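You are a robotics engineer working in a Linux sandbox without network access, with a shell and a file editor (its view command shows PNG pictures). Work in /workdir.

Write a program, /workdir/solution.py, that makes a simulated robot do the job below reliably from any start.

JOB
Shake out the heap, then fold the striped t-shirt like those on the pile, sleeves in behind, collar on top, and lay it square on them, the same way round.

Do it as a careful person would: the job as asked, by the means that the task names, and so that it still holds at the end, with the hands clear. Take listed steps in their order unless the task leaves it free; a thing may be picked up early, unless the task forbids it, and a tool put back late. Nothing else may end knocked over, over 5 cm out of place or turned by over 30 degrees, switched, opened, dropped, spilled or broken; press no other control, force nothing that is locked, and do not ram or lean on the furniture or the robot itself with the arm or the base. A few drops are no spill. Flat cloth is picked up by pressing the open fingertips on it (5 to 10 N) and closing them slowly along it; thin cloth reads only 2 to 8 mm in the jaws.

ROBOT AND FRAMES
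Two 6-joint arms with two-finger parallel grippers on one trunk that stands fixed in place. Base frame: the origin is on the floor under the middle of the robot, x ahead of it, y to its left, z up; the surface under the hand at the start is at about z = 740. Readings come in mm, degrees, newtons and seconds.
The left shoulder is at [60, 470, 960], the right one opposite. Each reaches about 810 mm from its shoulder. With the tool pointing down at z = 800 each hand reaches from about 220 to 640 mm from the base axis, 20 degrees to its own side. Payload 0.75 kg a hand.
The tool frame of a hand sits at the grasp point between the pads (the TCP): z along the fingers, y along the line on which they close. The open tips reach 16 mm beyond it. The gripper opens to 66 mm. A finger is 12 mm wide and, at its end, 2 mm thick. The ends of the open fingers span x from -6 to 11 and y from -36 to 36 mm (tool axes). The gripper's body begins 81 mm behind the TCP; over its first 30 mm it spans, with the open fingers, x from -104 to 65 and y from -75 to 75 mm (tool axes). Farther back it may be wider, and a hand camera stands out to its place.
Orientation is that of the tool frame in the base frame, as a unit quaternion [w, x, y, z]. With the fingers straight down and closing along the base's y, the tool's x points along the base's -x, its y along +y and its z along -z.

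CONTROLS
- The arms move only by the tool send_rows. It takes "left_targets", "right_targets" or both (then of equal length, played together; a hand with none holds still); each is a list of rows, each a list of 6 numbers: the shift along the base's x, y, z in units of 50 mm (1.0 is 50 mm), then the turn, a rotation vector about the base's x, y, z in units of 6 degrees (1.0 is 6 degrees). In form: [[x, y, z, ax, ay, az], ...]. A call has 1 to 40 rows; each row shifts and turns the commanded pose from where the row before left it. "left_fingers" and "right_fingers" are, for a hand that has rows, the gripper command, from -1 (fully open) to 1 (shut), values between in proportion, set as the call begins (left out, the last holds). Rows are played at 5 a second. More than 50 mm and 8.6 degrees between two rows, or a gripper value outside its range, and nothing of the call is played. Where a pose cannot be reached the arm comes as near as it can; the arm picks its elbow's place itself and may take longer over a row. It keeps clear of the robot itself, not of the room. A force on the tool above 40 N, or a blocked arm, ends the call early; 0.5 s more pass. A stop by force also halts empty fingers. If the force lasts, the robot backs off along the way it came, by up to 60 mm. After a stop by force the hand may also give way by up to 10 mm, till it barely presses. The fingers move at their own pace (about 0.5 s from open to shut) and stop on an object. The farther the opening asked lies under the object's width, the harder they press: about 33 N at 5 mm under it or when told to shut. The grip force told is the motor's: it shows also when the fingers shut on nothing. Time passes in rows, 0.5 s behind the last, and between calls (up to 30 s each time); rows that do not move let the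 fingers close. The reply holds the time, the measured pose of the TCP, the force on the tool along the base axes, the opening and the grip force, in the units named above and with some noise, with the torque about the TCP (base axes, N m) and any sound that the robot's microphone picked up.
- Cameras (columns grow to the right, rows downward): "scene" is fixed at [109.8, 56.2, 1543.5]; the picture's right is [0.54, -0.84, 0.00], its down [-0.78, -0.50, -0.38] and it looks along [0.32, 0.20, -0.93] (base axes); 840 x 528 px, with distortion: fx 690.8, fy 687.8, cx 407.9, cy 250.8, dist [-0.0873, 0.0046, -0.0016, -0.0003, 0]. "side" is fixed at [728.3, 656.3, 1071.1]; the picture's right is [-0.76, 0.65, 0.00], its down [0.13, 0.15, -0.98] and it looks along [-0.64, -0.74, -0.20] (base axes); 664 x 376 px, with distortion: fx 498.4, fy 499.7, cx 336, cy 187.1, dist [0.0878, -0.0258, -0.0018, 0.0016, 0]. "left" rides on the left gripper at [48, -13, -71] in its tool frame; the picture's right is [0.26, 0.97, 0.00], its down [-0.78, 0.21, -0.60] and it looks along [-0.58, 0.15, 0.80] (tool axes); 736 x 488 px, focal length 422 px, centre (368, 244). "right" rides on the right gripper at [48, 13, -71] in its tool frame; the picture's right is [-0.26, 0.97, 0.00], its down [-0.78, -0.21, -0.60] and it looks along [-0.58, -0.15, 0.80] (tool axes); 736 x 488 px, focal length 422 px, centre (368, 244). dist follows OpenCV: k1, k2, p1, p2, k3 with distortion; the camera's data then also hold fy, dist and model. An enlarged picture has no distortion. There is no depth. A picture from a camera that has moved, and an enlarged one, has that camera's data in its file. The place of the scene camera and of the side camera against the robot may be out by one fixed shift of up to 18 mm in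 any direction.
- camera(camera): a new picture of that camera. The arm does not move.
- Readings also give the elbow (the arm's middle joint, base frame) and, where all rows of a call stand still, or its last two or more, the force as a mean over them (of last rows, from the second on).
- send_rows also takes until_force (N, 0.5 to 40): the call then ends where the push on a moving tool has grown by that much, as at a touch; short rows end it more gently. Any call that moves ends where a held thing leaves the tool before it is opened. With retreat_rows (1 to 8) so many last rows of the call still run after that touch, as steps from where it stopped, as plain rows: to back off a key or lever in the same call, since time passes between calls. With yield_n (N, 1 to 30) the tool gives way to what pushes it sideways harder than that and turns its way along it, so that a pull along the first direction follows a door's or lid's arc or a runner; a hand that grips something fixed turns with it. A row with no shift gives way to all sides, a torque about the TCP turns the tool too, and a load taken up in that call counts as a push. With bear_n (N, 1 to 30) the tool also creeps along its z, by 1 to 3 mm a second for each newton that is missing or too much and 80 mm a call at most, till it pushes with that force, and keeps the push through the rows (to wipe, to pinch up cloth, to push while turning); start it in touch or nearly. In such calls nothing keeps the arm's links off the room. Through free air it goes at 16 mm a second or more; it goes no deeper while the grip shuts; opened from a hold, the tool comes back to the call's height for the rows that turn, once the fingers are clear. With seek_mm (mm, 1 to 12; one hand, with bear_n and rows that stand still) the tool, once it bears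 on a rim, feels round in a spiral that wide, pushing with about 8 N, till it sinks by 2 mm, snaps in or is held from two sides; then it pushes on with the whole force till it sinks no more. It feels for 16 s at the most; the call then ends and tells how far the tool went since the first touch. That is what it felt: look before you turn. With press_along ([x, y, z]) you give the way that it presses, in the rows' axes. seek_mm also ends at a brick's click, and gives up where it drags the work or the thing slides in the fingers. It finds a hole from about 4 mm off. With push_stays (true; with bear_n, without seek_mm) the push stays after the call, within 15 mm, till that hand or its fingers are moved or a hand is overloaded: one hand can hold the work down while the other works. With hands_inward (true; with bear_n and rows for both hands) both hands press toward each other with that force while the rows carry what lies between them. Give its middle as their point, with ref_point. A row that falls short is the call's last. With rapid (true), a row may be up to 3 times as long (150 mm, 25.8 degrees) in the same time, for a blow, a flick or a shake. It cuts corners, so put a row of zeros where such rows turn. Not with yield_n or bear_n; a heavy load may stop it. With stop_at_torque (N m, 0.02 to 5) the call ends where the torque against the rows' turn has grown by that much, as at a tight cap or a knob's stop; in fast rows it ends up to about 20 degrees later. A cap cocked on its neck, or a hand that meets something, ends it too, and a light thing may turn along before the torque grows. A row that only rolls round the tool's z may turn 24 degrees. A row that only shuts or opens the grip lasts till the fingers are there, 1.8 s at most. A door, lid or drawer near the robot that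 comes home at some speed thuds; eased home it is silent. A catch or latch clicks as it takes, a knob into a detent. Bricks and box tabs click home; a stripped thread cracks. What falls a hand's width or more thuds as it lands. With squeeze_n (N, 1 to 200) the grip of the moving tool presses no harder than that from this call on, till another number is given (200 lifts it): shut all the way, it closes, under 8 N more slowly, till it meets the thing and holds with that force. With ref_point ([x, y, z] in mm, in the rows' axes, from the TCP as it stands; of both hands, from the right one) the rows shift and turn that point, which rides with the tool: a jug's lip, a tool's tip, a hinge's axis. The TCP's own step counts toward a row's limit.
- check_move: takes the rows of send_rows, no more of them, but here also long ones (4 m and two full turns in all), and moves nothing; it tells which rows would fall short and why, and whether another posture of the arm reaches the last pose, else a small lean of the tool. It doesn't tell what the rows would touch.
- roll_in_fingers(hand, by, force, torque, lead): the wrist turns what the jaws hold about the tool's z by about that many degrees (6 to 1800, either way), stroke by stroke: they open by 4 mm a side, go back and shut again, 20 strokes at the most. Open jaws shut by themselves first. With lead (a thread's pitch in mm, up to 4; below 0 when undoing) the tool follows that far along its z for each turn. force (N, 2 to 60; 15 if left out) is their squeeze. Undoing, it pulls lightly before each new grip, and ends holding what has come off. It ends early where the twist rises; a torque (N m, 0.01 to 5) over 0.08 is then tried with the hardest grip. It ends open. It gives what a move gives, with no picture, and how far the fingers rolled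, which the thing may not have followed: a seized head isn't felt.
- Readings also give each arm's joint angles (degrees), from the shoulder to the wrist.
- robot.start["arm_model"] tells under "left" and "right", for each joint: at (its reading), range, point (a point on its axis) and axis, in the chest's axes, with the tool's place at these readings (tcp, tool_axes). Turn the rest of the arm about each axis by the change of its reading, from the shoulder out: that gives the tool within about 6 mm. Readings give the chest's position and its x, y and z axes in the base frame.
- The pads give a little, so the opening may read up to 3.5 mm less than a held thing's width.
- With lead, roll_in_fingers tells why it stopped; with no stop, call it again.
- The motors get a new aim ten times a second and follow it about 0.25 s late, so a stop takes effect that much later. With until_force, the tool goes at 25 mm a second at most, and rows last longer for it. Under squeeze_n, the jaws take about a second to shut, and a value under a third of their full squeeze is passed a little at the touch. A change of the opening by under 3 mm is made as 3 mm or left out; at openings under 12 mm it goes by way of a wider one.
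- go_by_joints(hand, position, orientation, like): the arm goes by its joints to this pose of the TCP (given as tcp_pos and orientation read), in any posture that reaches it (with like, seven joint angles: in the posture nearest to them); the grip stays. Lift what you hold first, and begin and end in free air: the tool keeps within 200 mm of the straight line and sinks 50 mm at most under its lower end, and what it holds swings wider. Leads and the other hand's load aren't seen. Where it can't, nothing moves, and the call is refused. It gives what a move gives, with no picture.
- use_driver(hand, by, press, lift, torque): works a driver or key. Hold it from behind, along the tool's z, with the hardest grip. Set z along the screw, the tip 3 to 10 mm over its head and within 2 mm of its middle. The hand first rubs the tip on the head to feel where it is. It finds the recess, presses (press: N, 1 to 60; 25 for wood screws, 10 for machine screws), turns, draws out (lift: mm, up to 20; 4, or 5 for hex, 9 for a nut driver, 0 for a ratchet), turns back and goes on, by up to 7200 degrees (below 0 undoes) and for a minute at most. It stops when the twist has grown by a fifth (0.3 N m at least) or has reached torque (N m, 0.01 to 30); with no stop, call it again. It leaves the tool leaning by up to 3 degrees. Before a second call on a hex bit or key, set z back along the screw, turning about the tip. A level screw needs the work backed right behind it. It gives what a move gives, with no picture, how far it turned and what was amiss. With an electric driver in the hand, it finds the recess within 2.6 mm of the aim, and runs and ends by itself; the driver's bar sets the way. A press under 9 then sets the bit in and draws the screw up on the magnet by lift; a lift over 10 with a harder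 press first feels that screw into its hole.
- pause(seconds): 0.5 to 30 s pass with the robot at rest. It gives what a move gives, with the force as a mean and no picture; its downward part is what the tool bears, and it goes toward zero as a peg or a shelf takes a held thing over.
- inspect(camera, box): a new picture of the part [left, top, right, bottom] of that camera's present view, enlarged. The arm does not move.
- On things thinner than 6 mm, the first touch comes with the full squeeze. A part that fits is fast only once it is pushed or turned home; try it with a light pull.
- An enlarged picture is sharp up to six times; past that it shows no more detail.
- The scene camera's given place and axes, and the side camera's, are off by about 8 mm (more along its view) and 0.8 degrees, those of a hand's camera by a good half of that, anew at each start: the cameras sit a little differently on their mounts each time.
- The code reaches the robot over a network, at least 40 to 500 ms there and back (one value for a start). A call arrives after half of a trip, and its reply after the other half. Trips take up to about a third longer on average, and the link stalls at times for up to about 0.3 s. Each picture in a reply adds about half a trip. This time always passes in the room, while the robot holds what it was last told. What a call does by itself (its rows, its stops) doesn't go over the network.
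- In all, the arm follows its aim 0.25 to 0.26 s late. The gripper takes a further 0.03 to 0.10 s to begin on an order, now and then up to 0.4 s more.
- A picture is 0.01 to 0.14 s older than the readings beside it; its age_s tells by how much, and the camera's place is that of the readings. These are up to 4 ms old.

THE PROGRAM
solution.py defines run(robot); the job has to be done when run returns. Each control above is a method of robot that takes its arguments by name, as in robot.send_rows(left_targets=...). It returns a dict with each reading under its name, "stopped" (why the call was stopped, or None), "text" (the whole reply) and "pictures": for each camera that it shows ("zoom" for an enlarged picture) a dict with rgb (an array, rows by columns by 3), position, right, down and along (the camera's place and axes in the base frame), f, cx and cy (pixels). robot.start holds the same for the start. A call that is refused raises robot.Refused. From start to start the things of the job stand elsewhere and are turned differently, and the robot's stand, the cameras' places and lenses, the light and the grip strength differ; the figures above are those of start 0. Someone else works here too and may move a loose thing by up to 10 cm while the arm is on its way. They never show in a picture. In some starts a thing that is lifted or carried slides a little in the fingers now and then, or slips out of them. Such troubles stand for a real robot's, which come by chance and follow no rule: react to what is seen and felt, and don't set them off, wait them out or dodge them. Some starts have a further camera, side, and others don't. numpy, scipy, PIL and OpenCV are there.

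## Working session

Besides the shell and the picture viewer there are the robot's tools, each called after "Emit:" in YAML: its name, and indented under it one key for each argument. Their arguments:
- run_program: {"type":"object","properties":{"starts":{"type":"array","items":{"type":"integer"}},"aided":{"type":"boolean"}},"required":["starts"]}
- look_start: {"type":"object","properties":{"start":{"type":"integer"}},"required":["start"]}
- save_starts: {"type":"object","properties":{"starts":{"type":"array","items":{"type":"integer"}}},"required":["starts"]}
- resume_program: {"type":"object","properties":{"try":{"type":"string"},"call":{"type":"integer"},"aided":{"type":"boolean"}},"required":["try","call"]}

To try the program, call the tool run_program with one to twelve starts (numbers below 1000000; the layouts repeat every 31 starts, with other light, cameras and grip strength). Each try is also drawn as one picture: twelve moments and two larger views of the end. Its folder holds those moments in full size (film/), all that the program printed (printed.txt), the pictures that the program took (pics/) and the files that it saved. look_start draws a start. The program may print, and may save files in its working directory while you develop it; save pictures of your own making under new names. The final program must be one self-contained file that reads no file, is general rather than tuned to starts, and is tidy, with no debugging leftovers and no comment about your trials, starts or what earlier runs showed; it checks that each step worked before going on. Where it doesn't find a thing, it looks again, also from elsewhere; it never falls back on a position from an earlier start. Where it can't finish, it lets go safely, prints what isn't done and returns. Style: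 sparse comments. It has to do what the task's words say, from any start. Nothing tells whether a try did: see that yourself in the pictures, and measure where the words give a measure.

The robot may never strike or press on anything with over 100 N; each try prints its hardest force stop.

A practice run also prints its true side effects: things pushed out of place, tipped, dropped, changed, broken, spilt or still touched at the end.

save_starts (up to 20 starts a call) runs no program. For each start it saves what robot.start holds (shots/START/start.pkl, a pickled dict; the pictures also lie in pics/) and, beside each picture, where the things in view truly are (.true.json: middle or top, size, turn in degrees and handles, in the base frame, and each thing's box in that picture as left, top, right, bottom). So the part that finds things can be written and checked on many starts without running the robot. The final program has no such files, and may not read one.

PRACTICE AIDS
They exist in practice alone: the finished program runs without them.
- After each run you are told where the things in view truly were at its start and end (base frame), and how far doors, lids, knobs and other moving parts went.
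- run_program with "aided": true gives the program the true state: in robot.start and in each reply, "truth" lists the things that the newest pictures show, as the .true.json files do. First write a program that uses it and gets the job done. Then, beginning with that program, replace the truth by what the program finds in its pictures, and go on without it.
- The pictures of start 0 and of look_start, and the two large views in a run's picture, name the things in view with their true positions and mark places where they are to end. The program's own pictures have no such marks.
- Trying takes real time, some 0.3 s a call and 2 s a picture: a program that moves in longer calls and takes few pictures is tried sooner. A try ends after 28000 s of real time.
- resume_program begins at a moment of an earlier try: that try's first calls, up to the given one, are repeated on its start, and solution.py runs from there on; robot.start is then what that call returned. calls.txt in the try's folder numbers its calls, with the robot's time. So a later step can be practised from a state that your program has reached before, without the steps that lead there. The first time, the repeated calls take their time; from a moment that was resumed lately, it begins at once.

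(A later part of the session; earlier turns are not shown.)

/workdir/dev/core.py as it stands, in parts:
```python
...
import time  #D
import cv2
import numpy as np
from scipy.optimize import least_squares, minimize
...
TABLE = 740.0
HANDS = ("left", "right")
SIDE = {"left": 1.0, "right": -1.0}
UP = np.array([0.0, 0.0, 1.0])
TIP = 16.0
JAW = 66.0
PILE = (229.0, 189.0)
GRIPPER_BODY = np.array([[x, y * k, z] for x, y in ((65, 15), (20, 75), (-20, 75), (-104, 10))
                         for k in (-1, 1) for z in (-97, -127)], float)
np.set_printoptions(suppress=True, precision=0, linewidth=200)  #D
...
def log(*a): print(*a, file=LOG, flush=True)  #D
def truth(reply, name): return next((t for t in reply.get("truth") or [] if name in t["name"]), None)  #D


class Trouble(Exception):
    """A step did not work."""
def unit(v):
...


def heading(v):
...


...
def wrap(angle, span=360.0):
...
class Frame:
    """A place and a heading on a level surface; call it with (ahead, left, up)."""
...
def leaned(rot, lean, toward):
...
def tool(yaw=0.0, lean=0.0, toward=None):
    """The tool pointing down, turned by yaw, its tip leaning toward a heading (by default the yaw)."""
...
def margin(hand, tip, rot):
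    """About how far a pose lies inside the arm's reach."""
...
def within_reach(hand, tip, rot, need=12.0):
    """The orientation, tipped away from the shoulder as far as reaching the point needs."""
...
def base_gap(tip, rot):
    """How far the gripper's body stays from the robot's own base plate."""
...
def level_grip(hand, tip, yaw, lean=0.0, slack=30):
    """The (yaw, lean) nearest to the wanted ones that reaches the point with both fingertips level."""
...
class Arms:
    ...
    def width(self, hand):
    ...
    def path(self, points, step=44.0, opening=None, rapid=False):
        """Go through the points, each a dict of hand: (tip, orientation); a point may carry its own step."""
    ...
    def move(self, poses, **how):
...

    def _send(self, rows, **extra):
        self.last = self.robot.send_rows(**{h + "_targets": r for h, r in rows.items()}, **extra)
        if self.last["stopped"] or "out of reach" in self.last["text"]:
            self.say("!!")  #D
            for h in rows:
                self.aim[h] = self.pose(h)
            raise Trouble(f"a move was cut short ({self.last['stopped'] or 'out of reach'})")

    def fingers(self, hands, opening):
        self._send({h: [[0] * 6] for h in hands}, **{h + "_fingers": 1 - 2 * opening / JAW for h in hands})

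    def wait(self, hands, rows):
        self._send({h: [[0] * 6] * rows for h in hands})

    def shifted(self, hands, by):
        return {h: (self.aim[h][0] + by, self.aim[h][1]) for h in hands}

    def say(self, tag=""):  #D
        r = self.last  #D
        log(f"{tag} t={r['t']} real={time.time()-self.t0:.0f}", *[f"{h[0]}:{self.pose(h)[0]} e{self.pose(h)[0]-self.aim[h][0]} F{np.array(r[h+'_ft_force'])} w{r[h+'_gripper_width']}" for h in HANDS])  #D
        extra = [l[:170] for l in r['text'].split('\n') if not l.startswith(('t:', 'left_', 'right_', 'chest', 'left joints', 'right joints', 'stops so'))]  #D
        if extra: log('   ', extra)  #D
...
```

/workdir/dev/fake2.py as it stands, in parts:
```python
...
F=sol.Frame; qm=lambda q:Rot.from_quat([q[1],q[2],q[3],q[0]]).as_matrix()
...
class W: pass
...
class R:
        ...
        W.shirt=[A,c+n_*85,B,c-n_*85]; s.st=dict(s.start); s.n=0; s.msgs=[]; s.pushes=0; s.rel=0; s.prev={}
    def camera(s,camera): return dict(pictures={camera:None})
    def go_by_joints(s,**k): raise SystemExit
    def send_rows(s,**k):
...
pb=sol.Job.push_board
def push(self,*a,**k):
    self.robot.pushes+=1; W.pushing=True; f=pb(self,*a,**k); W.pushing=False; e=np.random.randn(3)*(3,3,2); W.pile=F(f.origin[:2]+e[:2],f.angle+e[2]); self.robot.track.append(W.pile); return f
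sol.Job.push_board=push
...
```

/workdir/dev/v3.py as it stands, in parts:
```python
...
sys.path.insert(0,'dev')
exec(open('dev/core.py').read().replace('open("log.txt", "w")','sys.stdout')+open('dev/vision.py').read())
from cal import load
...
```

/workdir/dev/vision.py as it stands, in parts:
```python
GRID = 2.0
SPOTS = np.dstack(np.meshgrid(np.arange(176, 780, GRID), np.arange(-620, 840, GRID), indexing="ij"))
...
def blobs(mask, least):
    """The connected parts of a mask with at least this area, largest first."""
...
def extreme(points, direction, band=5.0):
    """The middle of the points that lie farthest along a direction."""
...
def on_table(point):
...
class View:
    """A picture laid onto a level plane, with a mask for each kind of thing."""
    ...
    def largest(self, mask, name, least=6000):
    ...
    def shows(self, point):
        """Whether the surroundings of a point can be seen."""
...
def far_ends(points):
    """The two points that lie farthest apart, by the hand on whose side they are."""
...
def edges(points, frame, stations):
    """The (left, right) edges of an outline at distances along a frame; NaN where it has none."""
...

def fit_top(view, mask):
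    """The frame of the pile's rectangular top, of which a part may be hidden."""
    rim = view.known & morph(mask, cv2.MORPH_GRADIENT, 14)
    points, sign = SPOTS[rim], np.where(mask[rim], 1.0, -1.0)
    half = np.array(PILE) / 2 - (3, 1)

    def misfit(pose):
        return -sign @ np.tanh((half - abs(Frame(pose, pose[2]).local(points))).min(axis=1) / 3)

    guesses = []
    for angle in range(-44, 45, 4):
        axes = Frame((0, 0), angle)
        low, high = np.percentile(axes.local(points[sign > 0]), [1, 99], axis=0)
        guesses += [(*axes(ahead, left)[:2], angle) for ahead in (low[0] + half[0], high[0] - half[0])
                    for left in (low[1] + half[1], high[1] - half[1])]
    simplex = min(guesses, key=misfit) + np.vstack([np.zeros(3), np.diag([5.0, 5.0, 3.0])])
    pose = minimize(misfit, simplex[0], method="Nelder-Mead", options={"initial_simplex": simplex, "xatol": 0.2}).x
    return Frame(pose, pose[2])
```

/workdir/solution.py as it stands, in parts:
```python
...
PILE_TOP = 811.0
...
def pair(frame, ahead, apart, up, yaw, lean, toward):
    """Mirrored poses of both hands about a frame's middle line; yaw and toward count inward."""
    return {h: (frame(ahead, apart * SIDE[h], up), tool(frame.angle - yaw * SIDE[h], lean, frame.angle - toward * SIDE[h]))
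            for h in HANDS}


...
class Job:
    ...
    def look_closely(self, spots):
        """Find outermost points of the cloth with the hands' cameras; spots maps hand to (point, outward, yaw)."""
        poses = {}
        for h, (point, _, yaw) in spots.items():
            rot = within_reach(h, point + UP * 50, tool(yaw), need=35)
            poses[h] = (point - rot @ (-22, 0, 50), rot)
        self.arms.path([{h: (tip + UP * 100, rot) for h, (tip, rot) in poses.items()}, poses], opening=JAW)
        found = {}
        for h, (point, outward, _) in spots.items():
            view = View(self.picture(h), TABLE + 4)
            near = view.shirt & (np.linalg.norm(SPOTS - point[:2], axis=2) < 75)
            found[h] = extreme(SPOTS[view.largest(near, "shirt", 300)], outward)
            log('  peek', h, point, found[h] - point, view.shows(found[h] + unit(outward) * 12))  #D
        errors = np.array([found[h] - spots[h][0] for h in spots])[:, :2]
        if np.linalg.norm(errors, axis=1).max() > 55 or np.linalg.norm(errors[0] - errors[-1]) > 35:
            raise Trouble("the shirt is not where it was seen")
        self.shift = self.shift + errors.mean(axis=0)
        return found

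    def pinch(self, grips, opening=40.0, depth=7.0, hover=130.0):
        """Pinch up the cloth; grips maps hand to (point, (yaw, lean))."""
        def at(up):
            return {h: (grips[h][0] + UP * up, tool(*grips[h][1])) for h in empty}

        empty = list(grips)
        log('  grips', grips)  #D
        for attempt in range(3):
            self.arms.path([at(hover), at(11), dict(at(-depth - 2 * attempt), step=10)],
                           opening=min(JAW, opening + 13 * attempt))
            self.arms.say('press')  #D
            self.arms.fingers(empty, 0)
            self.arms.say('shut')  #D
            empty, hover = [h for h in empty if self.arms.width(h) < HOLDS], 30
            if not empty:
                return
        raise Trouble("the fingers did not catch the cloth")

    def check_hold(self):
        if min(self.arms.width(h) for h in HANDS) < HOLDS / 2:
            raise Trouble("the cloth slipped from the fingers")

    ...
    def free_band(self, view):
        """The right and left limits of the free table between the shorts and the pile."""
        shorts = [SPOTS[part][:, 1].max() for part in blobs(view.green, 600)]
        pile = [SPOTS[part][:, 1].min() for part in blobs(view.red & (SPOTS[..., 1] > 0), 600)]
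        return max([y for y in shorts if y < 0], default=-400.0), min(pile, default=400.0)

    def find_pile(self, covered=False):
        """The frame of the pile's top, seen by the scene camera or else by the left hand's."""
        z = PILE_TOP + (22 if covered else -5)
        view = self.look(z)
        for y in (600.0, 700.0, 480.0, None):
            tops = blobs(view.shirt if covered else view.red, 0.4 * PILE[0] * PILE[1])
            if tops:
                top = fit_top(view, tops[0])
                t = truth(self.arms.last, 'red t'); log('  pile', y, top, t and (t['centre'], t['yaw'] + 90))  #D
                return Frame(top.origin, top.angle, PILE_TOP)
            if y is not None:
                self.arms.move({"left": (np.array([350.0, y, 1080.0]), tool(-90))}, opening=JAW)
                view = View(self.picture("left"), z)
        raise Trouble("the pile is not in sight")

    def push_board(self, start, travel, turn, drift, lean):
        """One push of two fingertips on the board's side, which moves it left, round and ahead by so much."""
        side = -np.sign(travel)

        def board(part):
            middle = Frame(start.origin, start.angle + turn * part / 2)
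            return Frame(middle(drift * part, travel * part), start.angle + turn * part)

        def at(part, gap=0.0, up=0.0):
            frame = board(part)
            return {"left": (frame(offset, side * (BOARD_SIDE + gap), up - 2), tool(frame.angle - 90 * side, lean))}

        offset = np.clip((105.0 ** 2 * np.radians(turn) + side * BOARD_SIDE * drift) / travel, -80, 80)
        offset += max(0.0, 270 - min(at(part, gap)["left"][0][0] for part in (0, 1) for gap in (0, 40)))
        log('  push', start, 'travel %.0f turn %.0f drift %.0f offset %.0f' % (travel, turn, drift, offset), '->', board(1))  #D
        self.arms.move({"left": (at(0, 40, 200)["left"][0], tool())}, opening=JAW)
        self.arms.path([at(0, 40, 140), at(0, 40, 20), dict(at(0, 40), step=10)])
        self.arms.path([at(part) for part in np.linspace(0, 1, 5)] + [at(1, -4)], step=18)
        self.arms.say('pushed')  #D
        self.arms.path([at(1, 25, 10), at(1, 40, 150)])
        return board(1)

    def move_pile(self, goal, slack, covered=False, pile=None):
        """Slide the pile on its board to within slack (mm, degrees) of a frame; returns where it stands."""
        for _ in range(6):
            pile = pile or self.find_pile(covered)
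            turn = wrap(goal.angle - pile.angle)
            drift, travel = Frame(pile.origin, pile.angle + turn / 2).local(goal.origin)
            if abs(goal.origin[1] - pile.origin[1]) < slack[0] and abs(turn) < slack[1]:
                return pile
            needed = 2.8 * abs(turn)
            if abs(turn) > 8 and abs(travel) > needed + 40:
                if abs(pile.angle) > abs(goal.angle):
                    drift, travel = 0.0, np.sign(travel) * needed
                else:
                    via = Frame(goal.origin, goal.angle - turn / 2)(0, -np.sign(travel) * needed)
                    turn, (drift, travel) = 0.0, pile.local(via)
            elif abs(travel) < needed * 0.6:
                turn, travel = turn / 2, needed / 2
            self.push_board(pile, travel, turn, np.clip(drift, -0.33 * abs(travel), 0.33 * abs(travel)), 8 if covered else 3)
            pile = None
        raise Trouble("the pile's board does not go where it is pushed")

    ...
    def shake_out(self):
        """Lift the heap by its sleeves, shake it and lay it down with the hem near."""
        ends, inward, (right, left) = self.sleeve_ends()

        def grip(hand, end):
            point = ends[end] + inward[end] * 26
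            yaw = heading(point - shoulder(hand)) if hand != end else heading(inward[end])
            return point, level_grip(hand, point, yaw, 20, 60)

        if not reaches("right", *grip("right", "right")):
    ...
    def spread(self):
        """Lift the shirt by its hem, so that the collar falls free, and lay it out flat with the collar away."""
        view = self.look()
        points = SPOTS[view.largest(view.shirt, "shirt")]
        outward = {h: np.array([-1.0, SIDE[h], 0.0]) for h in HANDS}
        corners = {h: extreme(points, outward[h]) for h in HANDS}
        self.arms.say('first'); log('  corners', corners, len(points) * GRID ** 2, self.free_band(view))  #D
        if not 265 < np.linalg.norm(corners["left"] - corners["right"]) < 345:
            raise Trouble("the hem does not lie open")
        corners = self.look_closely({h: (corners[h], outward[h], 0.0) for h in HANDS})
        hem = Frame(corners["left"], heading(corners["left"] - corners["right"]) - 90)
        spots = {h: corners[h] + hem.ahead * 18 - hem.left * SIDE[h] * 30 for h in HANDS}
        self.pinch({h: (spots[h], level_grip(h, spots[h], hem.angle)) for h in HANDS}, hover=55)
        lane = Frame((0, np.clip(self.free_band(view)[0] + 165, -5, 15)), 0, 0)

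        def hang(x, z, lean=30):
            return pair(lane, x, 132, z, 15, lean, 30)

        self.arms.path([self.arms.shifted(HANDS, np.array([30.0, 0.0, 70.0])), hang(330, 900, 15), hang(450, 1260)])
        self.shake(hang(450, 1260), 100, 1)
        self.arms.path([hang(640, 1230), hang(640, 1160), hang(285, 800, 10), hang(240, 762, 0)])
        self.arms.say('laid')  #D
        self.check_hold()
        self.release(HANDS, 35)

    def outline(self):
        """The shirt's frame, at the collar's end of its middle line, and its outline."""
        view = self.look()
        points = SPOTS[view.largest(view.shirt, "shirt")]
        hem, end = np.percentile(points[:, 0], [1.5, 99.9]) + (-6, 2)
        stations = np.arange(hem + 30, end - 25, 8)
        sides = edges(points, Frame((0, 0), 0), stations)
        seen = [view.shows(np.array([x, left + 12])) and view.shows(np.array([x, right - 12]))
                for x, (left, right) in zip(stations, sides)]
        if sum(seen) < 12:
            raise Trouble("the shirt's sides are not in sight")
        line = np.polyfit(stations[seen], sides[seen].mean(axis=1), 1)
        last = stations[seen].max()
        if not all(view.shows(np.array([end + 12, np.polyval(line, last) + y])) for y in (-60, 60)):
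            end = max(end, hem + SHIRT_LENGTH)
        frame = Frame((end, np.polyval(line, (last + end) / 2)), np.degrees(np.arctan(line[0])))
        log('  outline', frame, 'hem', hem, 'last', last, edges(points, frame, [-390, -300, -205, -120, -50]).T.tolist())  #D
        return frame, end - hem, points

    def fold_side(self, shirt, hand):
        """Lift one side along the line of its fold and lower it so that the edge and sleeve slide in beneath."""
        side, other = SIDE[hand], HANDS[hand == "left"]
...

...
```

```bash
cd /workdir && python3 - <<'E'
import re
c=open('dev/core.py').read()
c=c.replace('''    def _send(self, rows, **extra):
        self.last = self.robot.send_rows(**{h + "_targets": r for h, r in rows.items()}, **extra)
        if self.last["stopped"] or "out of reach" in self.last["text"]:
            self.say("!!")  #D
            for h in rows:
                self.aim[h] = self.pose(h)
            raise Trouble(f"a move was cut short ({self.last['stopped'] or 'out of reach'})")
''','''    def _send(self, rows, **extra):
        self._call(rows, self.robot.send_rows, **{h + "_targets": r for h, r in rows.items()}, **extra)

    def _call(self, hands, control, **arguments):
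        try:
            self.last = control(**arguments)
            fault = self.last["stopped"] or ("out of reach" in self.last["text"] and "out of reach")
        except self.robot.Refused as refusal:
            fault = refusal
        if fault:
            self.say("!!")  #D
            self.aim.update({h: self.pose(h) for h in hands})
            raise Trouble(f"a move was cut short ({fault})")

    def settle(self, hand, tip, rot):
        """Go to a pose by the joints, which also clears what a stopped move left between aim and command."""
        x, y, z, w = Rotation.from_matrix(rot).as_quat()
        self._call([hand], self.robot.go_by_joints, hand=hand, position=list(tip - rot[:, 2] * TIP),
                   orientation=[w, x, y, z], like=self.last[hand + "_joint angles"])
        self.aim[hand] = (tip, rot)
''')
c=c.replace('import cv2\n','from contextlib import suppress\n\nimport cv2\n',1)
open('dev/core.py','w').write(c)
v=open('dev/vision.py').read()
v=v.replace('''def fit_top(view, mask):
    """The frame of the pile's rectangular top, of which a part may be hidden."""''','''def fit_top(view, mask, angle=None):
    """The frame of the pile's rectangular top, of which a part may be hidden; its angle may be known."""''')
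v=v.replace('''        return -sign @ np.tanh((half - abs(Frame(pose, pose[2]).local(points))).min(axis=1) / 3)

    guesses = []
    for angle in range(-44, 45, 4):
        axes = Frame((0, 0), angle)
        low, high = np.percentile(axes.local(points[sign > 0]), [1, 99], axis=0)
        guesses += [(*axes(ahead, left)[:2], angle) for ahead in (low[0] + half[0], high[0] - half[0])
                    for left in (low[1] + half[1], high[1] - half[1])]
    simplex = min(guesses, key=misfit) + np.vstack([np.zeros(3), np.diag([5.0, 5.0, 3.0])])
    pose = minimize(misfit, simplex[0], method="Nelder-Mead", options={"initial_simplex": simplex, "xatol": 0.2}).x
    return Frame(pose, pose[2])''','''        return -sign @ np.tanh((half - abs(Frame(pose, pose[2]).local(points))).min(axis=1) / 3)

    guesses = []
    for turn in range(-44, 45, 4) if angle is None else [angle]:
        axes = Frame((0, 0), turn)
        low, high = np.percentile(axes.local(points[sign > 0]), [1, 99], axis=0)
        guesses += [(*axes(ahead, left)[:2], turn) for ahead in (low[0] + half[0], high[0] - half[0])
                    for left in (low[1] + half[1], high[1] - half[1])]
    simplex = min(guesses, key=misfit) + np.vstack([np.zeros(3), np.diag([5.0, 5.0, 3.0 * (angle is None)])])
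    pose = minimize(misfit, simplex[0], method="Nelder-Mead", options={"initial_simplex": simplex, "xatol": 0.2}).x
    return Frame(pose, pose[2], PILE_TOP)''')
open('dev/vision.py','w').write(v)
c=open('dev/core.py').read()
c=c.replace("PILE = (229.0, 189.0)\n","PILE = (229.0, 189.0)\nPILE_TOP = 811.0\n")
open('dev/core.py','w').write(c)
E
cat > dev/task.py <<'E'


PARK = {h: (np.array([330.0, 560.0 * SIDE[h], 1080.0]), tool()) for h in HANDS}
BOARD_SIDE = 113.5
SHIRT_LENGTH = 423.0
HOLDS = 1.3
V = dict(v0=82, v1=74, w=54, opening=54, s=228, touch=112, end=-96)  #D


def pair(frame, ahead, apart, up, yaw, lean, toward):
    """Mirrored poses of both hands about a frame's middle line; yaw and toward count inward."""
    return {h: (frame(ahead, apart * SIDE[h], up), tool(frame.angle - yaw * SIDE[h], lean, frame.angle - toward * SIDE[h]))
            for h in HANDS}


def reaches(hand, point, grip):
    return margin(hand, point, tool(*grip)) >= 10 and base_gap(point - UP * 7, tool(*grip)) > -3


def free_band(view):
    """The right and left limits of the free table between the shorts and the pile."""
    shorts = [SPOTS[part][:, 1].max() for part in blobs(view.green, 600)]
    pile = [SPOTS[part][:, 1].min() for part in blobs(view.red & (SPOTS[..., 1] > 0), 600)]
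    return max([y for y in shorts if y < 0], default=-400.0), min(pile, default=400.0)


class Job:
    def __init__(self, robot):
        self.robot, self.arms = robot, Arms(robot)
        self.shift = np.zeros(2)
        self.shirt = self.pile = self.pile_home = None
        self.stacked = False

    def attempt(self, step, *arguments, tries=3):
        for remaining in reversed(range(tries)):
            try:
                return step(*arguments)
            except Trouble as trouble:
                print(f"{step.__name__}: {trouble}")
                log('TROUBLE', step.__name__, trouble)  #D
                self.let_go()
                if not remaining:
                    raise

    def let_go(self):
        """Lay down whatever is held and park the hands."""
        arms = self.arms
        holding = [h for h in HANDS if HOLDS / 2 < arms.width(h) < 15 and arms.aim[h][0][2] > TABLE + 120]
        if holding:
            with suppress(Trouble):
                middle = np.mean([arms.aim[h][0] for h in holding], axis=0)
                arms.path([arms.shifted(holding, np.array(spot) - middle)
                           for spot in ((520, 0, max(middle[2], 1080)), (290, 0, TABLE + 35))])
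        with suppress(Trouble):
            arms.fingers(HANDS, 45)
        for h in HANDS:
            with suppress(Trouble):
                arms.move(arms.shifted([h], UP * max(0.0, 980 - arms.aim[h][0][2])))
        for h in HANDS:
            with suppress(Trouble):
                arms.move({h: PARK[h]})
                arms.settle(h, *PARK[h])

    def picture(self, camera):
        reply = self.robot.camera(camera=camera)
        self.arms.last = dict(self.arms.last, truth=reply.get("truth"))  #D
        return reply["pictures"][camera]

    def look(self, z=TABLE + 6):
        self.arms.move(PARK)
        return View(self.picture("scene"), z, self.shift)

    def look_closely(self, spots):
        """Find outermost points of the cloth with the hands' cameras; spots maps hand to (point, outward, yaw)."""
        poses = {}
        for h, (point, _, yaw) in spots.items():
            rot = within_reach(h, point + UP * 50, tool(yaw), need=35)
            poses[h] = (point - rot @ (-22, 0, 50), rot)
        self.arms.path([{h: (tip + UP * 100, rot) for h, (tip, rot) in poses.items()}, poses], opening=JAW)
        found = {}
        for h, (point, outward, _) in spots.items():
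            view = View(self.picture(h), TABLE + 4)
            near = view.shirt & (np.linalg.norm(SPOTS - point[:2], axis=2) < 75)
            found[h] = extreme(SPOTS[view.largest(near, "shirt", 300)], outward)
            log('  peek', h, point, found[h] - point, view.shows(found[h] + unit(outward) * 12))  #D
        errors = np.array([found[h] - spots[h][0] for h in spots])
        if np.linalg.norm(errors, axis=1).max() > 55 or np.linalg.norm(errors[0] - errors[-1]) > 35:
            raise Trouble("the shirt is not where it was seen")
        return found

    def pinch(self, grips, middle, opening=40.0, hover=130.0):
        """Pinch up the cloth; grips maps hand to (point, (yaw, lean)). A miss is tried again nearer to its middle."""
        def at(up):
            return {h: (grips[h][0] + unit(middle - grips[h][0]) * 11 * misses + UP * up, tool(*grips[h][1])) for h in empty}

        empty = list(grips)
        log('  grips', grips)  #D
        for misses in range(3):
            self.arms.path([at(hover), at(11), dict(at(-7 - misses), step=10)], opening=min(JAW, opening + 8 * misses))
            self.arms.say('press')  #D
            self.arms.fingers(empty, 0)
            self.arms.say('shut')  #D
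            empty, hover = [h for h in empty if self.arms.width(h) < HOLDS], 30
            if not empty:
                return
            self.arms.move(self.arms.shifted(empty, UP * 30))
        raise Trouble("the fingers did not catch the cloth")

    def check_hold(self):
        if min(self.arms.width(h) for h in HANDS) < HOLDS / 2:
            raise Trouble("the cloth slipped from the fingers")

    def release(self, hands, opening):
        self.arms.fingers(hands, opening)
        self.arms.move(self.arms.shifted(hands, UP * 110))

    def shake(self, top, depth, times):
        top = {h: (tip, within_reach(h, tip, rot)) for h, (tip, rot) in top.items()}
        low = {h: (tip - UP * depth, rot) for h, (tip, rot) in top.items()}
        self.arms.path([low, low, top, top] * times, step=148, rapid=True)
        self.check_hold()

    def find_pile(self):
        """Find the pile's top with the scene camera or, where that sees too little of it, with the left hand's."""
        z = PILE_TOP + (18 if self.stacked else -5)

        def fit(view, share):
            tops = blobs(view.shirt if self.stacked else view.red, share * PILE[0] * PILE[1])
            top = fit_top(view, tops[0], self.pile.angle if self.stacked else None) if tops else None
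            t = truth(self.arms.last, 'red t'); log('  pile', share, top, t and (t['centre'], t['yaw'] + 90))  #D
            return top

        def from_hand(tip, share):
            self.arms.move({"left": (tip, tool(-90))}, opening=JAW)
            return fit(View(self.picture("left"), z), share)

        top = fit(self.look(z), 0.6)
        if not top or not self.pile:
            for y in (600.0, 700.0, 480.0, 360.0):
                top = top or from_hand(np.array([350.0, y, 1080.0]), 0.4)
            top = top and from_hand(top.origin + (0, 55, z + 100 - PILE_TOP), 0.45)
        if not top:
            raise Trouble("the pile is not in sight")
        self.pile, self.pile_home = top, self.pile_home or top

    def push_board(self, travel, turn, drift):
        """One push of two fingertips on the board's side, which moves it left, round and ahead by so much."""
        start, side = self.pile, -np.sign(travel)

        def board(part):
            middle = Frame(start.origin, start.angle + turn * part / 2)
            return Frame(middle(drift * part, travel * part), start.angle + turn * part, PILE_TOP)

        def at(part, gap=0.0, up=0.0):
            frame = board(part)
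            tip = on_table(frame(offset, side * (BOARD_SIDE + gap))) + UP * up
            return {"left": (tip, tool(frame.angle - 90 * side, 8 if self.stacked else 0))}

        offset = np.clip((115.0 ** 2 * np.radians(turn) + side * BOARD_SIDE * drift) / travel, -80, 80)
        offset += max(0.0, 270 - min(at(part, gap)["left"][0][0] for part in (0, 1) for gap in (0, 40)))
        log('  push', start, 'travel %.0f turn %.0f drift %.0f offset %.0f' % (travel, turn, drift, offset), '->', board(1))  #D
        self.arms.move({"left": (at(0, 40, 200)["left"][0], tool())}, opening=JAW)
        self.arms.path([at(0, 40, 140), at(0, 40, 20), dict(at(0, 40), step=10)])
        try:
            self.arms.path([at(part) for part in np.linspace(0, 1, 5)] + [at(1, -9)], step=15)
        except Trouble:
            self.pile = board(np.clip((self.arms.pose("left")[0] - at(0)["left"][0]) @ start.left / travel, 0, 1))
            raise
        self.arms.say('pushed')  #D
        self.pile = board(1)
        self.arms.path([at(1, 25, 10), at(1, 40, 150)])

    def move_pile(self, goal, slack):
        """Slide the pile on its board to within slack (mm, degrees) of a frame."""
        for _ in range(6):
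            pile = self.pile
            turn = wrap(goal.angle - pile.angle)
            drift, travel = Frame(pile.origin, pile.angle + turn / 2).local(goal.origin)
            if abs(travel) < slack[0] and abs(turn) < slack[1]:
                return
            needed = 3.3 * abs(turn)
            if abs(turn) > 8 and abs(travel) > needed + 40:
                if abs(pile.angle) > abs(goal.angle):
                    drift, travel = 0.0, np.sign(travel) * needed
                else:
                    via = Frame(goal.origin, goal.angle - turn / 2)(0, -np.sign(travel) * needed)
                    turn, (drift, travel) = 0.0, pile.local(via)
            elif abs(travel) < needed * 0.6 and abs(turn) >= slack[1]:
                turn, travel = turn / 2, needed / 2
            turn = np.clip(turn, -abs(travel) / 2.9, abs(travel) / 2.9)
            self.push_board(travel, turn, np.clip(drift, -0.33 * abs(travel), 0.33 * abs(travel)))
            if not self.stacked:
                self.find_pile()
        raise Trouble("the pile's board does not go where it is pushed")

    def make_room(self):
        if free_band(self.look(PILE_TOP - 5))[1] < 245:
            self.find_pile()
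            self.move_pile(Frame((self.pile.origin[0], max(385, self.pile.origin[1])), 0), (30, 22))

    def sleeve_ends(self):
        view = self.look(TABLE + 10)
        points = SPOTS[view.largest(view.shirt, "heap")]
        if len(points) * GRID ** 2 < 75000:
            ends = far_ends(points)
        else:
            ends = {h: extreme(points, np.array([0.4, SIDE[h]])) for h in HANDS}
        self.arms.say('heap'); log('  ends', ends, free_band(view), len(points) * 4)  #D
        return ends, on_table(points.mean(axis=0)), free_band(view)

    def hem_corners(self):
        view = self.look()
        points = SPOTS[view.largest(view.shirt, "shirt")]
        corners = {h: extreme(points, np.array([-1.0, SIDE[h]])) for h in HANDS}
        self.arms.say('first'); log('  corners', corners, len(points) * GRID ** 2, free_band(view))  #D
        if not 265 < np.linalg.norm(corners["left"] - corners["right"]) < 345:
            raise Trouble("the hem does not lie open")
        return corners, free_band(view)

    def shake_out(self):
        """Lift the heap by its sleeves, shake it and lay it down with the hem near."""
        ends, middle, (right, left) = self.sleeve_ends()

        def grip(hand):
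            inward = unit(middle - ends[hand])
            point = ends[hand] + inward * 26
            return point, level_grip(hand, point, heading(inward), 20, 60)

        if not reaches("right", *grip("right")):
            inward = unit(middle - ends["right"])
            point = self.look_closely({"left": (ends["right"], -inward, -45.0)})["left"] + inward * 26
            self.pinch({"left": (point, level_grip("left", point, heading(inward) - 180, 0, 40))}, middle)
            pull = unit(on_table((430, -20)) - point) * 85
            self.arms.path([self.arms.shifted(["left"], UP * 30), self.arms.shifted(["left"], UP * 22 + pull)], step=25)
            self.release(["left"], 50)
            ends, middle, (right, left) = self.sleeve_ends()
        seen = self.look_closely({h: (ends[h], ends[h] - middle, grip(h)[1][0]) for h in HANDS})
        ends, middle = seen, middle + np.mean([seen[h] - ends[h] for h in HANDS], axis=0)
        self.pinch({h: grip(h) for h in HANDS}, middle, hover=55)
        lane = Frame((0, np.clip(0, right + 200, left - 290)), 0, 0)

        def hang(x, z, lean=25):
            return pair(lane, x, 205, z, 90, lean, 60)

        self.arms.path([self.arms.shifted(HANDS, UP * 100), hang(430, 1190)])
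        self.shake(hang(430, 1190), 140, 2)
        self.arms.path([hang(262, 1070), hang(262, 1010), hang(520, 772, 10)])
        self.arms.say('laid')  #D
        self.check_hold()
        self.release(HANDS, 50)
        self.hem_corners()

    def spread(self):
        """Lift the shirt by its hem, so that the collar falls free, and lay it out flat with the collar away."""
        guessed, (right, _) = self.hem_corners()
        corners = self.look_closely({h: (guessed[h], np.array([-1.0, SIDE[h], 0.0]), 0.0) for h in HANDS})
        self.shift += np.mean([corners[h] - guessed[h] for h in HANDS], axis=0)[:2]
        log('  shift', self.shift)  #D
        hem = Frame((corners["left"] + corners["right"]) / 2, heading(corners["left"] - corners["right"]) - 90)
        spots = {h: corners[h] + hem.ahead * 12 - hem.left * SIDE[h] * 21 for h in HANDS}
        self.pinch({h: (spots[h], level_grip(h, spots[h], hem.angle)) for h in HANDS}, hem(130), hover=55)
        lane = Frame((0, np.clip(right + 165, -5, 15)), 0, 0)

        def hang(x, z, lean=30):
            return pair(lane, x, 132, z, 15, lean, 30)

        self.arms.path([self.arms.shifted(HANDS, np.array([30.0, 0.0, 70.0])), hang(330, 900, 15), hang(450, 1260)])
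        self.shake(hang(450, 1260), 100, 1)
        self.arms.move(hang(645, 1230))
        self.arms.wait(HANDS, 2)
        self.arms.path([hang(645, 1160), hang(285, 800, 10), hang(240, 762, 0)])
        self.arms.say('laid')  #D
        self.check_hold()
        self.release(HANDS, 35)
        self.shirt, length, points = self.outline()
        self.arms.say('second')  #D
        widths = edges(points, self.shirt, [-350, -300, -250]) @ (1, -1)
        if length < SHIRT_LENGTH - 25 or not np.all(widths > 290):
            raise Trouble("the shirt does not lie flat")

    def outline(self):
        """The shirt's frame, at the collar's end of its middle line, its length and its outline."""
        view = self.look()
        points = SPOTS[view.largest(view.shirt, "shirt")]
        hem, end = np.percentile(points[:, 0], [1.5, 99.9]) + (-6, 2)
        stations = np.arange(hem + 30, end - 25, 8)
        sides = edges(points, Frame((0, 0), 0), stations)
        seen = [view.shows(np.array([x, left + 12])) and view.shows(np.array([x, right - 12]))
                for x, (left, right) in zip(stations, sides)]
        if sum(seen) < 12:
            raise Trouble("the shirt's sides are not in sight")
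        line = np.polyfit(stations[seen], sides[seen].mean(axis=1), 1)
        last = stations[seen].max()
        if not all(view.shows(np.array([end + 12, np.polyval(line, last) + y])) for y in (-60, 60)):
            end = max(end, hem + SHIRT_LENGTH)
        frame = Frame((end, np.polyval(line, (last + end) / 2)), np.degrees(np.arctan(line[0])))
        log('  outline', frame, 'hem', hem, 'last', last, *edges(points, frame, [-390, -300, -205, -120, -50]).T)  #D
        return frame, end - hem, points

    def fold_side(self, hand):
        """Lift one side along the line of its fold and lower it so that the edge and sleeve slide in beneath."""
        shirt, side, other = self.shirt, SIDE[hand], HANDS[hand == "left"]
        spots = {hand: shirt(-41, V['v1'] * side), other: shirt(max(-381, 258 - shirt.origin[0]), V['v0'] * side)}
        grips = {h: level_grip(h, spots[h], shirt.angle) for h in HANDS}
        self.pinch({h: (spots[h], grips[h]) for h in HANDS}, shirt(-210, 80 * side), opening=34)
        lifted = {h: tool(*grips[h]) for h in HANDS}
        lowered = {h: leaned(tool(grips[h][0], min(grips[h][1], 0)), 22, shirt.angle - 90 * side) for h in HANDS}
        course = ((60, 70, lifted), (145, 140, lifted), (125, 105, lowered), (55, 42, lowered), (8, 18, lowered))
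        self.arms.path([{h: (spots[h] - shirt.left * side * inward + UP * up, rots[h]) for h in HANDS}
                        for inward, up, rots in course], step=30)
        self.arms.say('under')  #D
        self.check_hold()
        self.release(HANDS, 22)
        view = self.look()
        wide = shirt.local(SPOTS[view.largest(view.shirt, "shirt")])[:, 1] * side
        self.arms.say('half'); log('  wide', wide.max())  #D
        if wide.max() > 120:
            raise Trouble(f"the {hand} side is not folded in")

    def fetch_pile(self):
        """Bring the pile beside the folded strip, where both hands reach it."""
        points = self.outline()[2]
        self.arms.say('strip')  #D
        self.find_pile()
        beside = points[points[:, 0] < 490, 1].max() + 126
        self.move_pile(Frame((min(self.pile.origin[0], 350), beside), 0), (17, 11))

    def stack(self):
        """Lift the strip by its middle and lay it on the pile, hem half first."""
        shirt, length, points = self.outline()
        middle = Frame(shirt(-V['s'], edges(points, shirt, [-248, -228, -208]).mean()), shirt.angle)
        apart = V['w']
        self.pinch({"left": (middle(0, apart), (middle.angle + 90, -5)),
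                    "right": (middle(0, -apart), (middle.angle - 90, -28))}, middle(), opening=V['opening'])

        def hang(frame, ahead, up, lean=30):
            return pair(frame, ahead, apart + 2, up, -80, lean, 80)

        self.arms.path([hang(middle, 40, 90, 14), hang(middle, 50, 325)], step=35)
        self.arms.say('up')  #D
        self.check_hold()
        self.find_pile_now = None  #D
        self.arms.move(hang(self.pile, V['touch'], 255), step=35)
        try: self.arms.say('over'); self.picture('side')  #D
        except self.robot.Refused: pass  #D
        self.arms.path([hang(self.pile, *spot) for spot in ((V['touch'], 200), (0, 85), (V['end'], 22))], step=35)
        self.arms.say('placed')  #D
        self.check_hold()
        self.release(HANDS, 26)
        self.stacked = True

    def check_bundle(self):
        view = self.look(PILE_TOP + 15)
        points = SPOTS[view.largest(view.shirt, "folded shirt")]
        local = self.pile.local(points)
        low, high = local.min(axis=0) - 1, local.max(axis=0) + 1
        self.arms.say('bundle')  #D
        try: self.picture('side')  #D
        except self.robot.Refused: pass  #D
        log('BUNDLE', self.pile, 'x', low[0].round(), high[0].round(), 'y', low[1].round(), high[1].round(), 'fill %.2f' % (len(points) * 4 / np.prod(high - low)), *edges(points, self.pile, [-90, -45, 0, 45, 80]).T)  #D
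        return max(abs(high - np.divide(PILE, 2)).max(), abs(low + np.divide(PILE, 2)).max(), abs(high - low - PILE).max()) < 25

    def put_pile_back(self):
        if self.pile_home:
            self.move_pile(self.pile_home, (15, 10))
            self.find_pile()
            self.move_pile(self.pile_home, (35, 20))
            self.arms.move(PARK)
        self.arms.say('end')  #D


def run(robot):
    job = Job(robot)
    vary(robot)  #D
    try:
        job.attempt(job.make_room)
        job.attempt(job.shake_out)
        job.attempt(job.spread)
        for hand in HANDS:
            job.attempt(job.fold_side, hand)
        job.attempt(job.fetch_pile, tries=4)
        job.attempt(job.stack)
        if not job.attempt(job.check_bundle):
            print("Not done: the shirt is on the pile, but not square with its edges.")
    except Trouble as trouble:
        print(f"Not done: the shirt is not folded on the pile, as {trouble}.")
    except Exception:  #D
        import traceback; log(traceback.format_exc()); print('EXC', traceback.format_exc().split('\n')[-2])  #D
    try:
        job.attempt(job.put_pile_back, tries=4)
    except Trouble as trouble:
        print(f"Not done: the pile is not back in its place, as {trouble}.")
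E
cat > dev/var.py <<'E'
def vary(robot):  #D
    g = np.random.default_rng(int(robot.start['pictures']['scene']['rgb'][::7, ::7].sum()))  #D
    V.update({k: g.choice(c).item() for k, c in dict(v0=[76, 85], v1=[68, 78], s=[222, 232], opening=[44, 58], touch=[100, 120]).items()}); log('variant', V)  #D
E
sed -i '/find_pile_now/d' dev/task.py
cat > dev/mk.sh <<'E'
#!/bin/sh
# mk.sh: debug build; mk.sh final: stripped build
cd /workdir
cat dev/core.py dev/vision.py dev/task.py dev/var.py > solution.py
[ "$1" = final ] && sed -i '/  #D$/d' solution.py
python3 -m py_compile solution.py && rm -rf __pycache__
E
chmod +x dev/mk.sh && dev/mk.sh && python3 - <<'E'
s=open('/workdir/dev/fake2.py').read()
s=s.replace("""    self.robot.pushes+=1; W.pushing=True; f=pb(self,*a,**k); W.pushing=False; e=np.random.randn(3)*(3,3,2); W.pile=F(f.origin[:2]+e[:2],f.angle+e[2]); self.robot.track.append(W.pile); return f""",
"""    self.robot.pushes+=1; W.pushing=True; pb(self,*a,**k); f=self.pile; W.pushing=False; e=np.random.randn(3)*(3,3,2); W.pile=F(f.origin[:2]+e[:2],f.angle+e[2]); self.robot.track.append(W.pile)""")
s=s.replace("    def go_by_joints(s,**k): raise SystemExit","    def go_by_joints(s,**k): return s.st")
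open('/workdir/dev/fake2.py','w').write(s)
E
timeout 550 python3 dev/fake2.py 2>&1 | cut -c1-220 | head -120
```

```text
0 calls 58 t 140 (392,506 @6.0) (2, (400,502 @7.3))
1 calls 64 t 148 (331,319 @-22.0) (3, (331,317 @-20.0))
2 calls 58 t 138 (315,447 @6.0) (2, (313,448 @7.8))
3 calls 68 t 160 (423,316 @-19.0) (4, (422,316 @-19.2))
4 calls 74 t 176 (388,488 @-16.0) (4, (393,487 @-15.7))
5 calls 62 t 147 (375,437 @-5.0) (3, (372,437 @-3.0))
6 calls 67 t 161 (391,466 @17.0) (4, (388,467 @18.8))
7 calls 64 t 149 (376,262 @0.0) (3, (368,258 @0.2))
8 calls 58 t 136 (323,439 @2.0) (2, (323,435 @-1.7))
9 calls 63 t 148 (346,408 @-9.0) (3, (345,402 @-6.6))
10 calls 67 t 160 (383,439 @12.0) (4, (387,440 @12.2))
11 calls 58 t 142 (328,597 @-5.0) (2, (333,600 @-4.4))
12 calls 68 t 158 (364,334 @-24.0) (4, (356,336 @-24.0))
13 calls 67 t 159 (361,419 @11.0) (4, (362,417 @7.7))
14 calls 69 t 165 (331,557 @-7.0) (3, (327,555 @-6.8))
15 calls 67 t 165 (391,564 @-17.0) (4, (387,571 @-16.7))
16 calls 58 t 141 (390,540 @0.0) (2, (390,539 @1.5))
17 calls 58 t 137 (380,430 @0.0) (2, (379,434 @-3.8))
18 calls 74 t 176 (389,498 @-16.0) (4, (385,497 @-15.2))
19 calls 74 t 175 (338,477 @-12.0) (4, (341,476 @-12.5))
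     11 ['_send', 'pinch', 'shake_out', 'attempt'] {'gap': (21,)}
     12 ['_send', 'fingers', 'pinch', 'shake_out', 'attempt'] {'gap': (21,)}
     13 ['_send', 'shake_out', 'attempt'] {'gap': (21,)}
20 calls 67 t 160 (399,424 @-9.0) (4, (403,427 @-10.0))
21 calls 67 t 162 (382,465 @-30.0) (4, (379,466 @-29.5))
22 calls 67 t 160 (337,427 @26.0) (4, (334,430 @23.0))
23 calls 67 t 164 (369,515 @-28.0) (4, (372,515 @-27.1))
24 calls 64 t 149 (355,277 @0.0) (3, (353,275 @4.5))
25 calls 58 t 137 (388,353 @0.0) (2, (384,355 @-1.3))
26 calls 74 t 178 (364,568 @16.0) (4, (357,569 @15.9))
27 calls 67 t 161 (398,440 @24.0) (4, (398,437 @25.7))
28 calls 67 t 160 (336,419 @29.0) (4, (332,415 @28.5))
29 calls 64 t 150 (405,305 @6.0) (3, (379,304 @8.8))
30 calls 67 t 162 (324,522 @-11.0) (4, (329,523 @-10.2))
```

```bash
cd /workdir && python3 - <<'E'
s=open('dev/task.py').read()
s=s.replace('''            if abs(travel) < slack[0] and abs(turn) < slack[1]:
                return
            needed = 3.3 * abs(turn)
            if abs(turn) > 8 and abs(travel) > needed + 40:''','''            if abs(travel) < slack[0] and abs(drift) < slack[0] + 8 and abs(turn) < slack[1]:
                return
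            needed, detour = 3.3 * abs(turn), 3 * abs(drift) - abs(travel)
            if detour > 3 * slack[0]:
                turn, travel = turn / 2, max(travel, 0) + detour / 2
            elif abs(turn) > 8 and abs(travel) > needed + 40:''')
open('dev/task.py','w').write(s)
E
dev/mk.sh && python3 dev/fake2.py 29 3 24 7| cut -c1-220
```

```text
29 calls 68 t 161 (405,305 @6.0) [(409,387 @-2.2), (350,203 @-0.1), (394,340 @-1.0), (404,310 @10.1)]
3 calls 68 t 160 (423,316 @-19.0) [(422,389 @-3.9), (359,205 @0.3), (373,249 @2.4), (407,321 @-19.4)]
24 calls 64 t 149 (355,277 @0.0) [(353,383 @-0.8), (350,209 @-1.7), (354,277 @2.7)]
7 calls 64 t 149 (376,262 @0.0) [(380,389 @-0.1), (347,207 @0.9), (366,260 @-2.4)]
```

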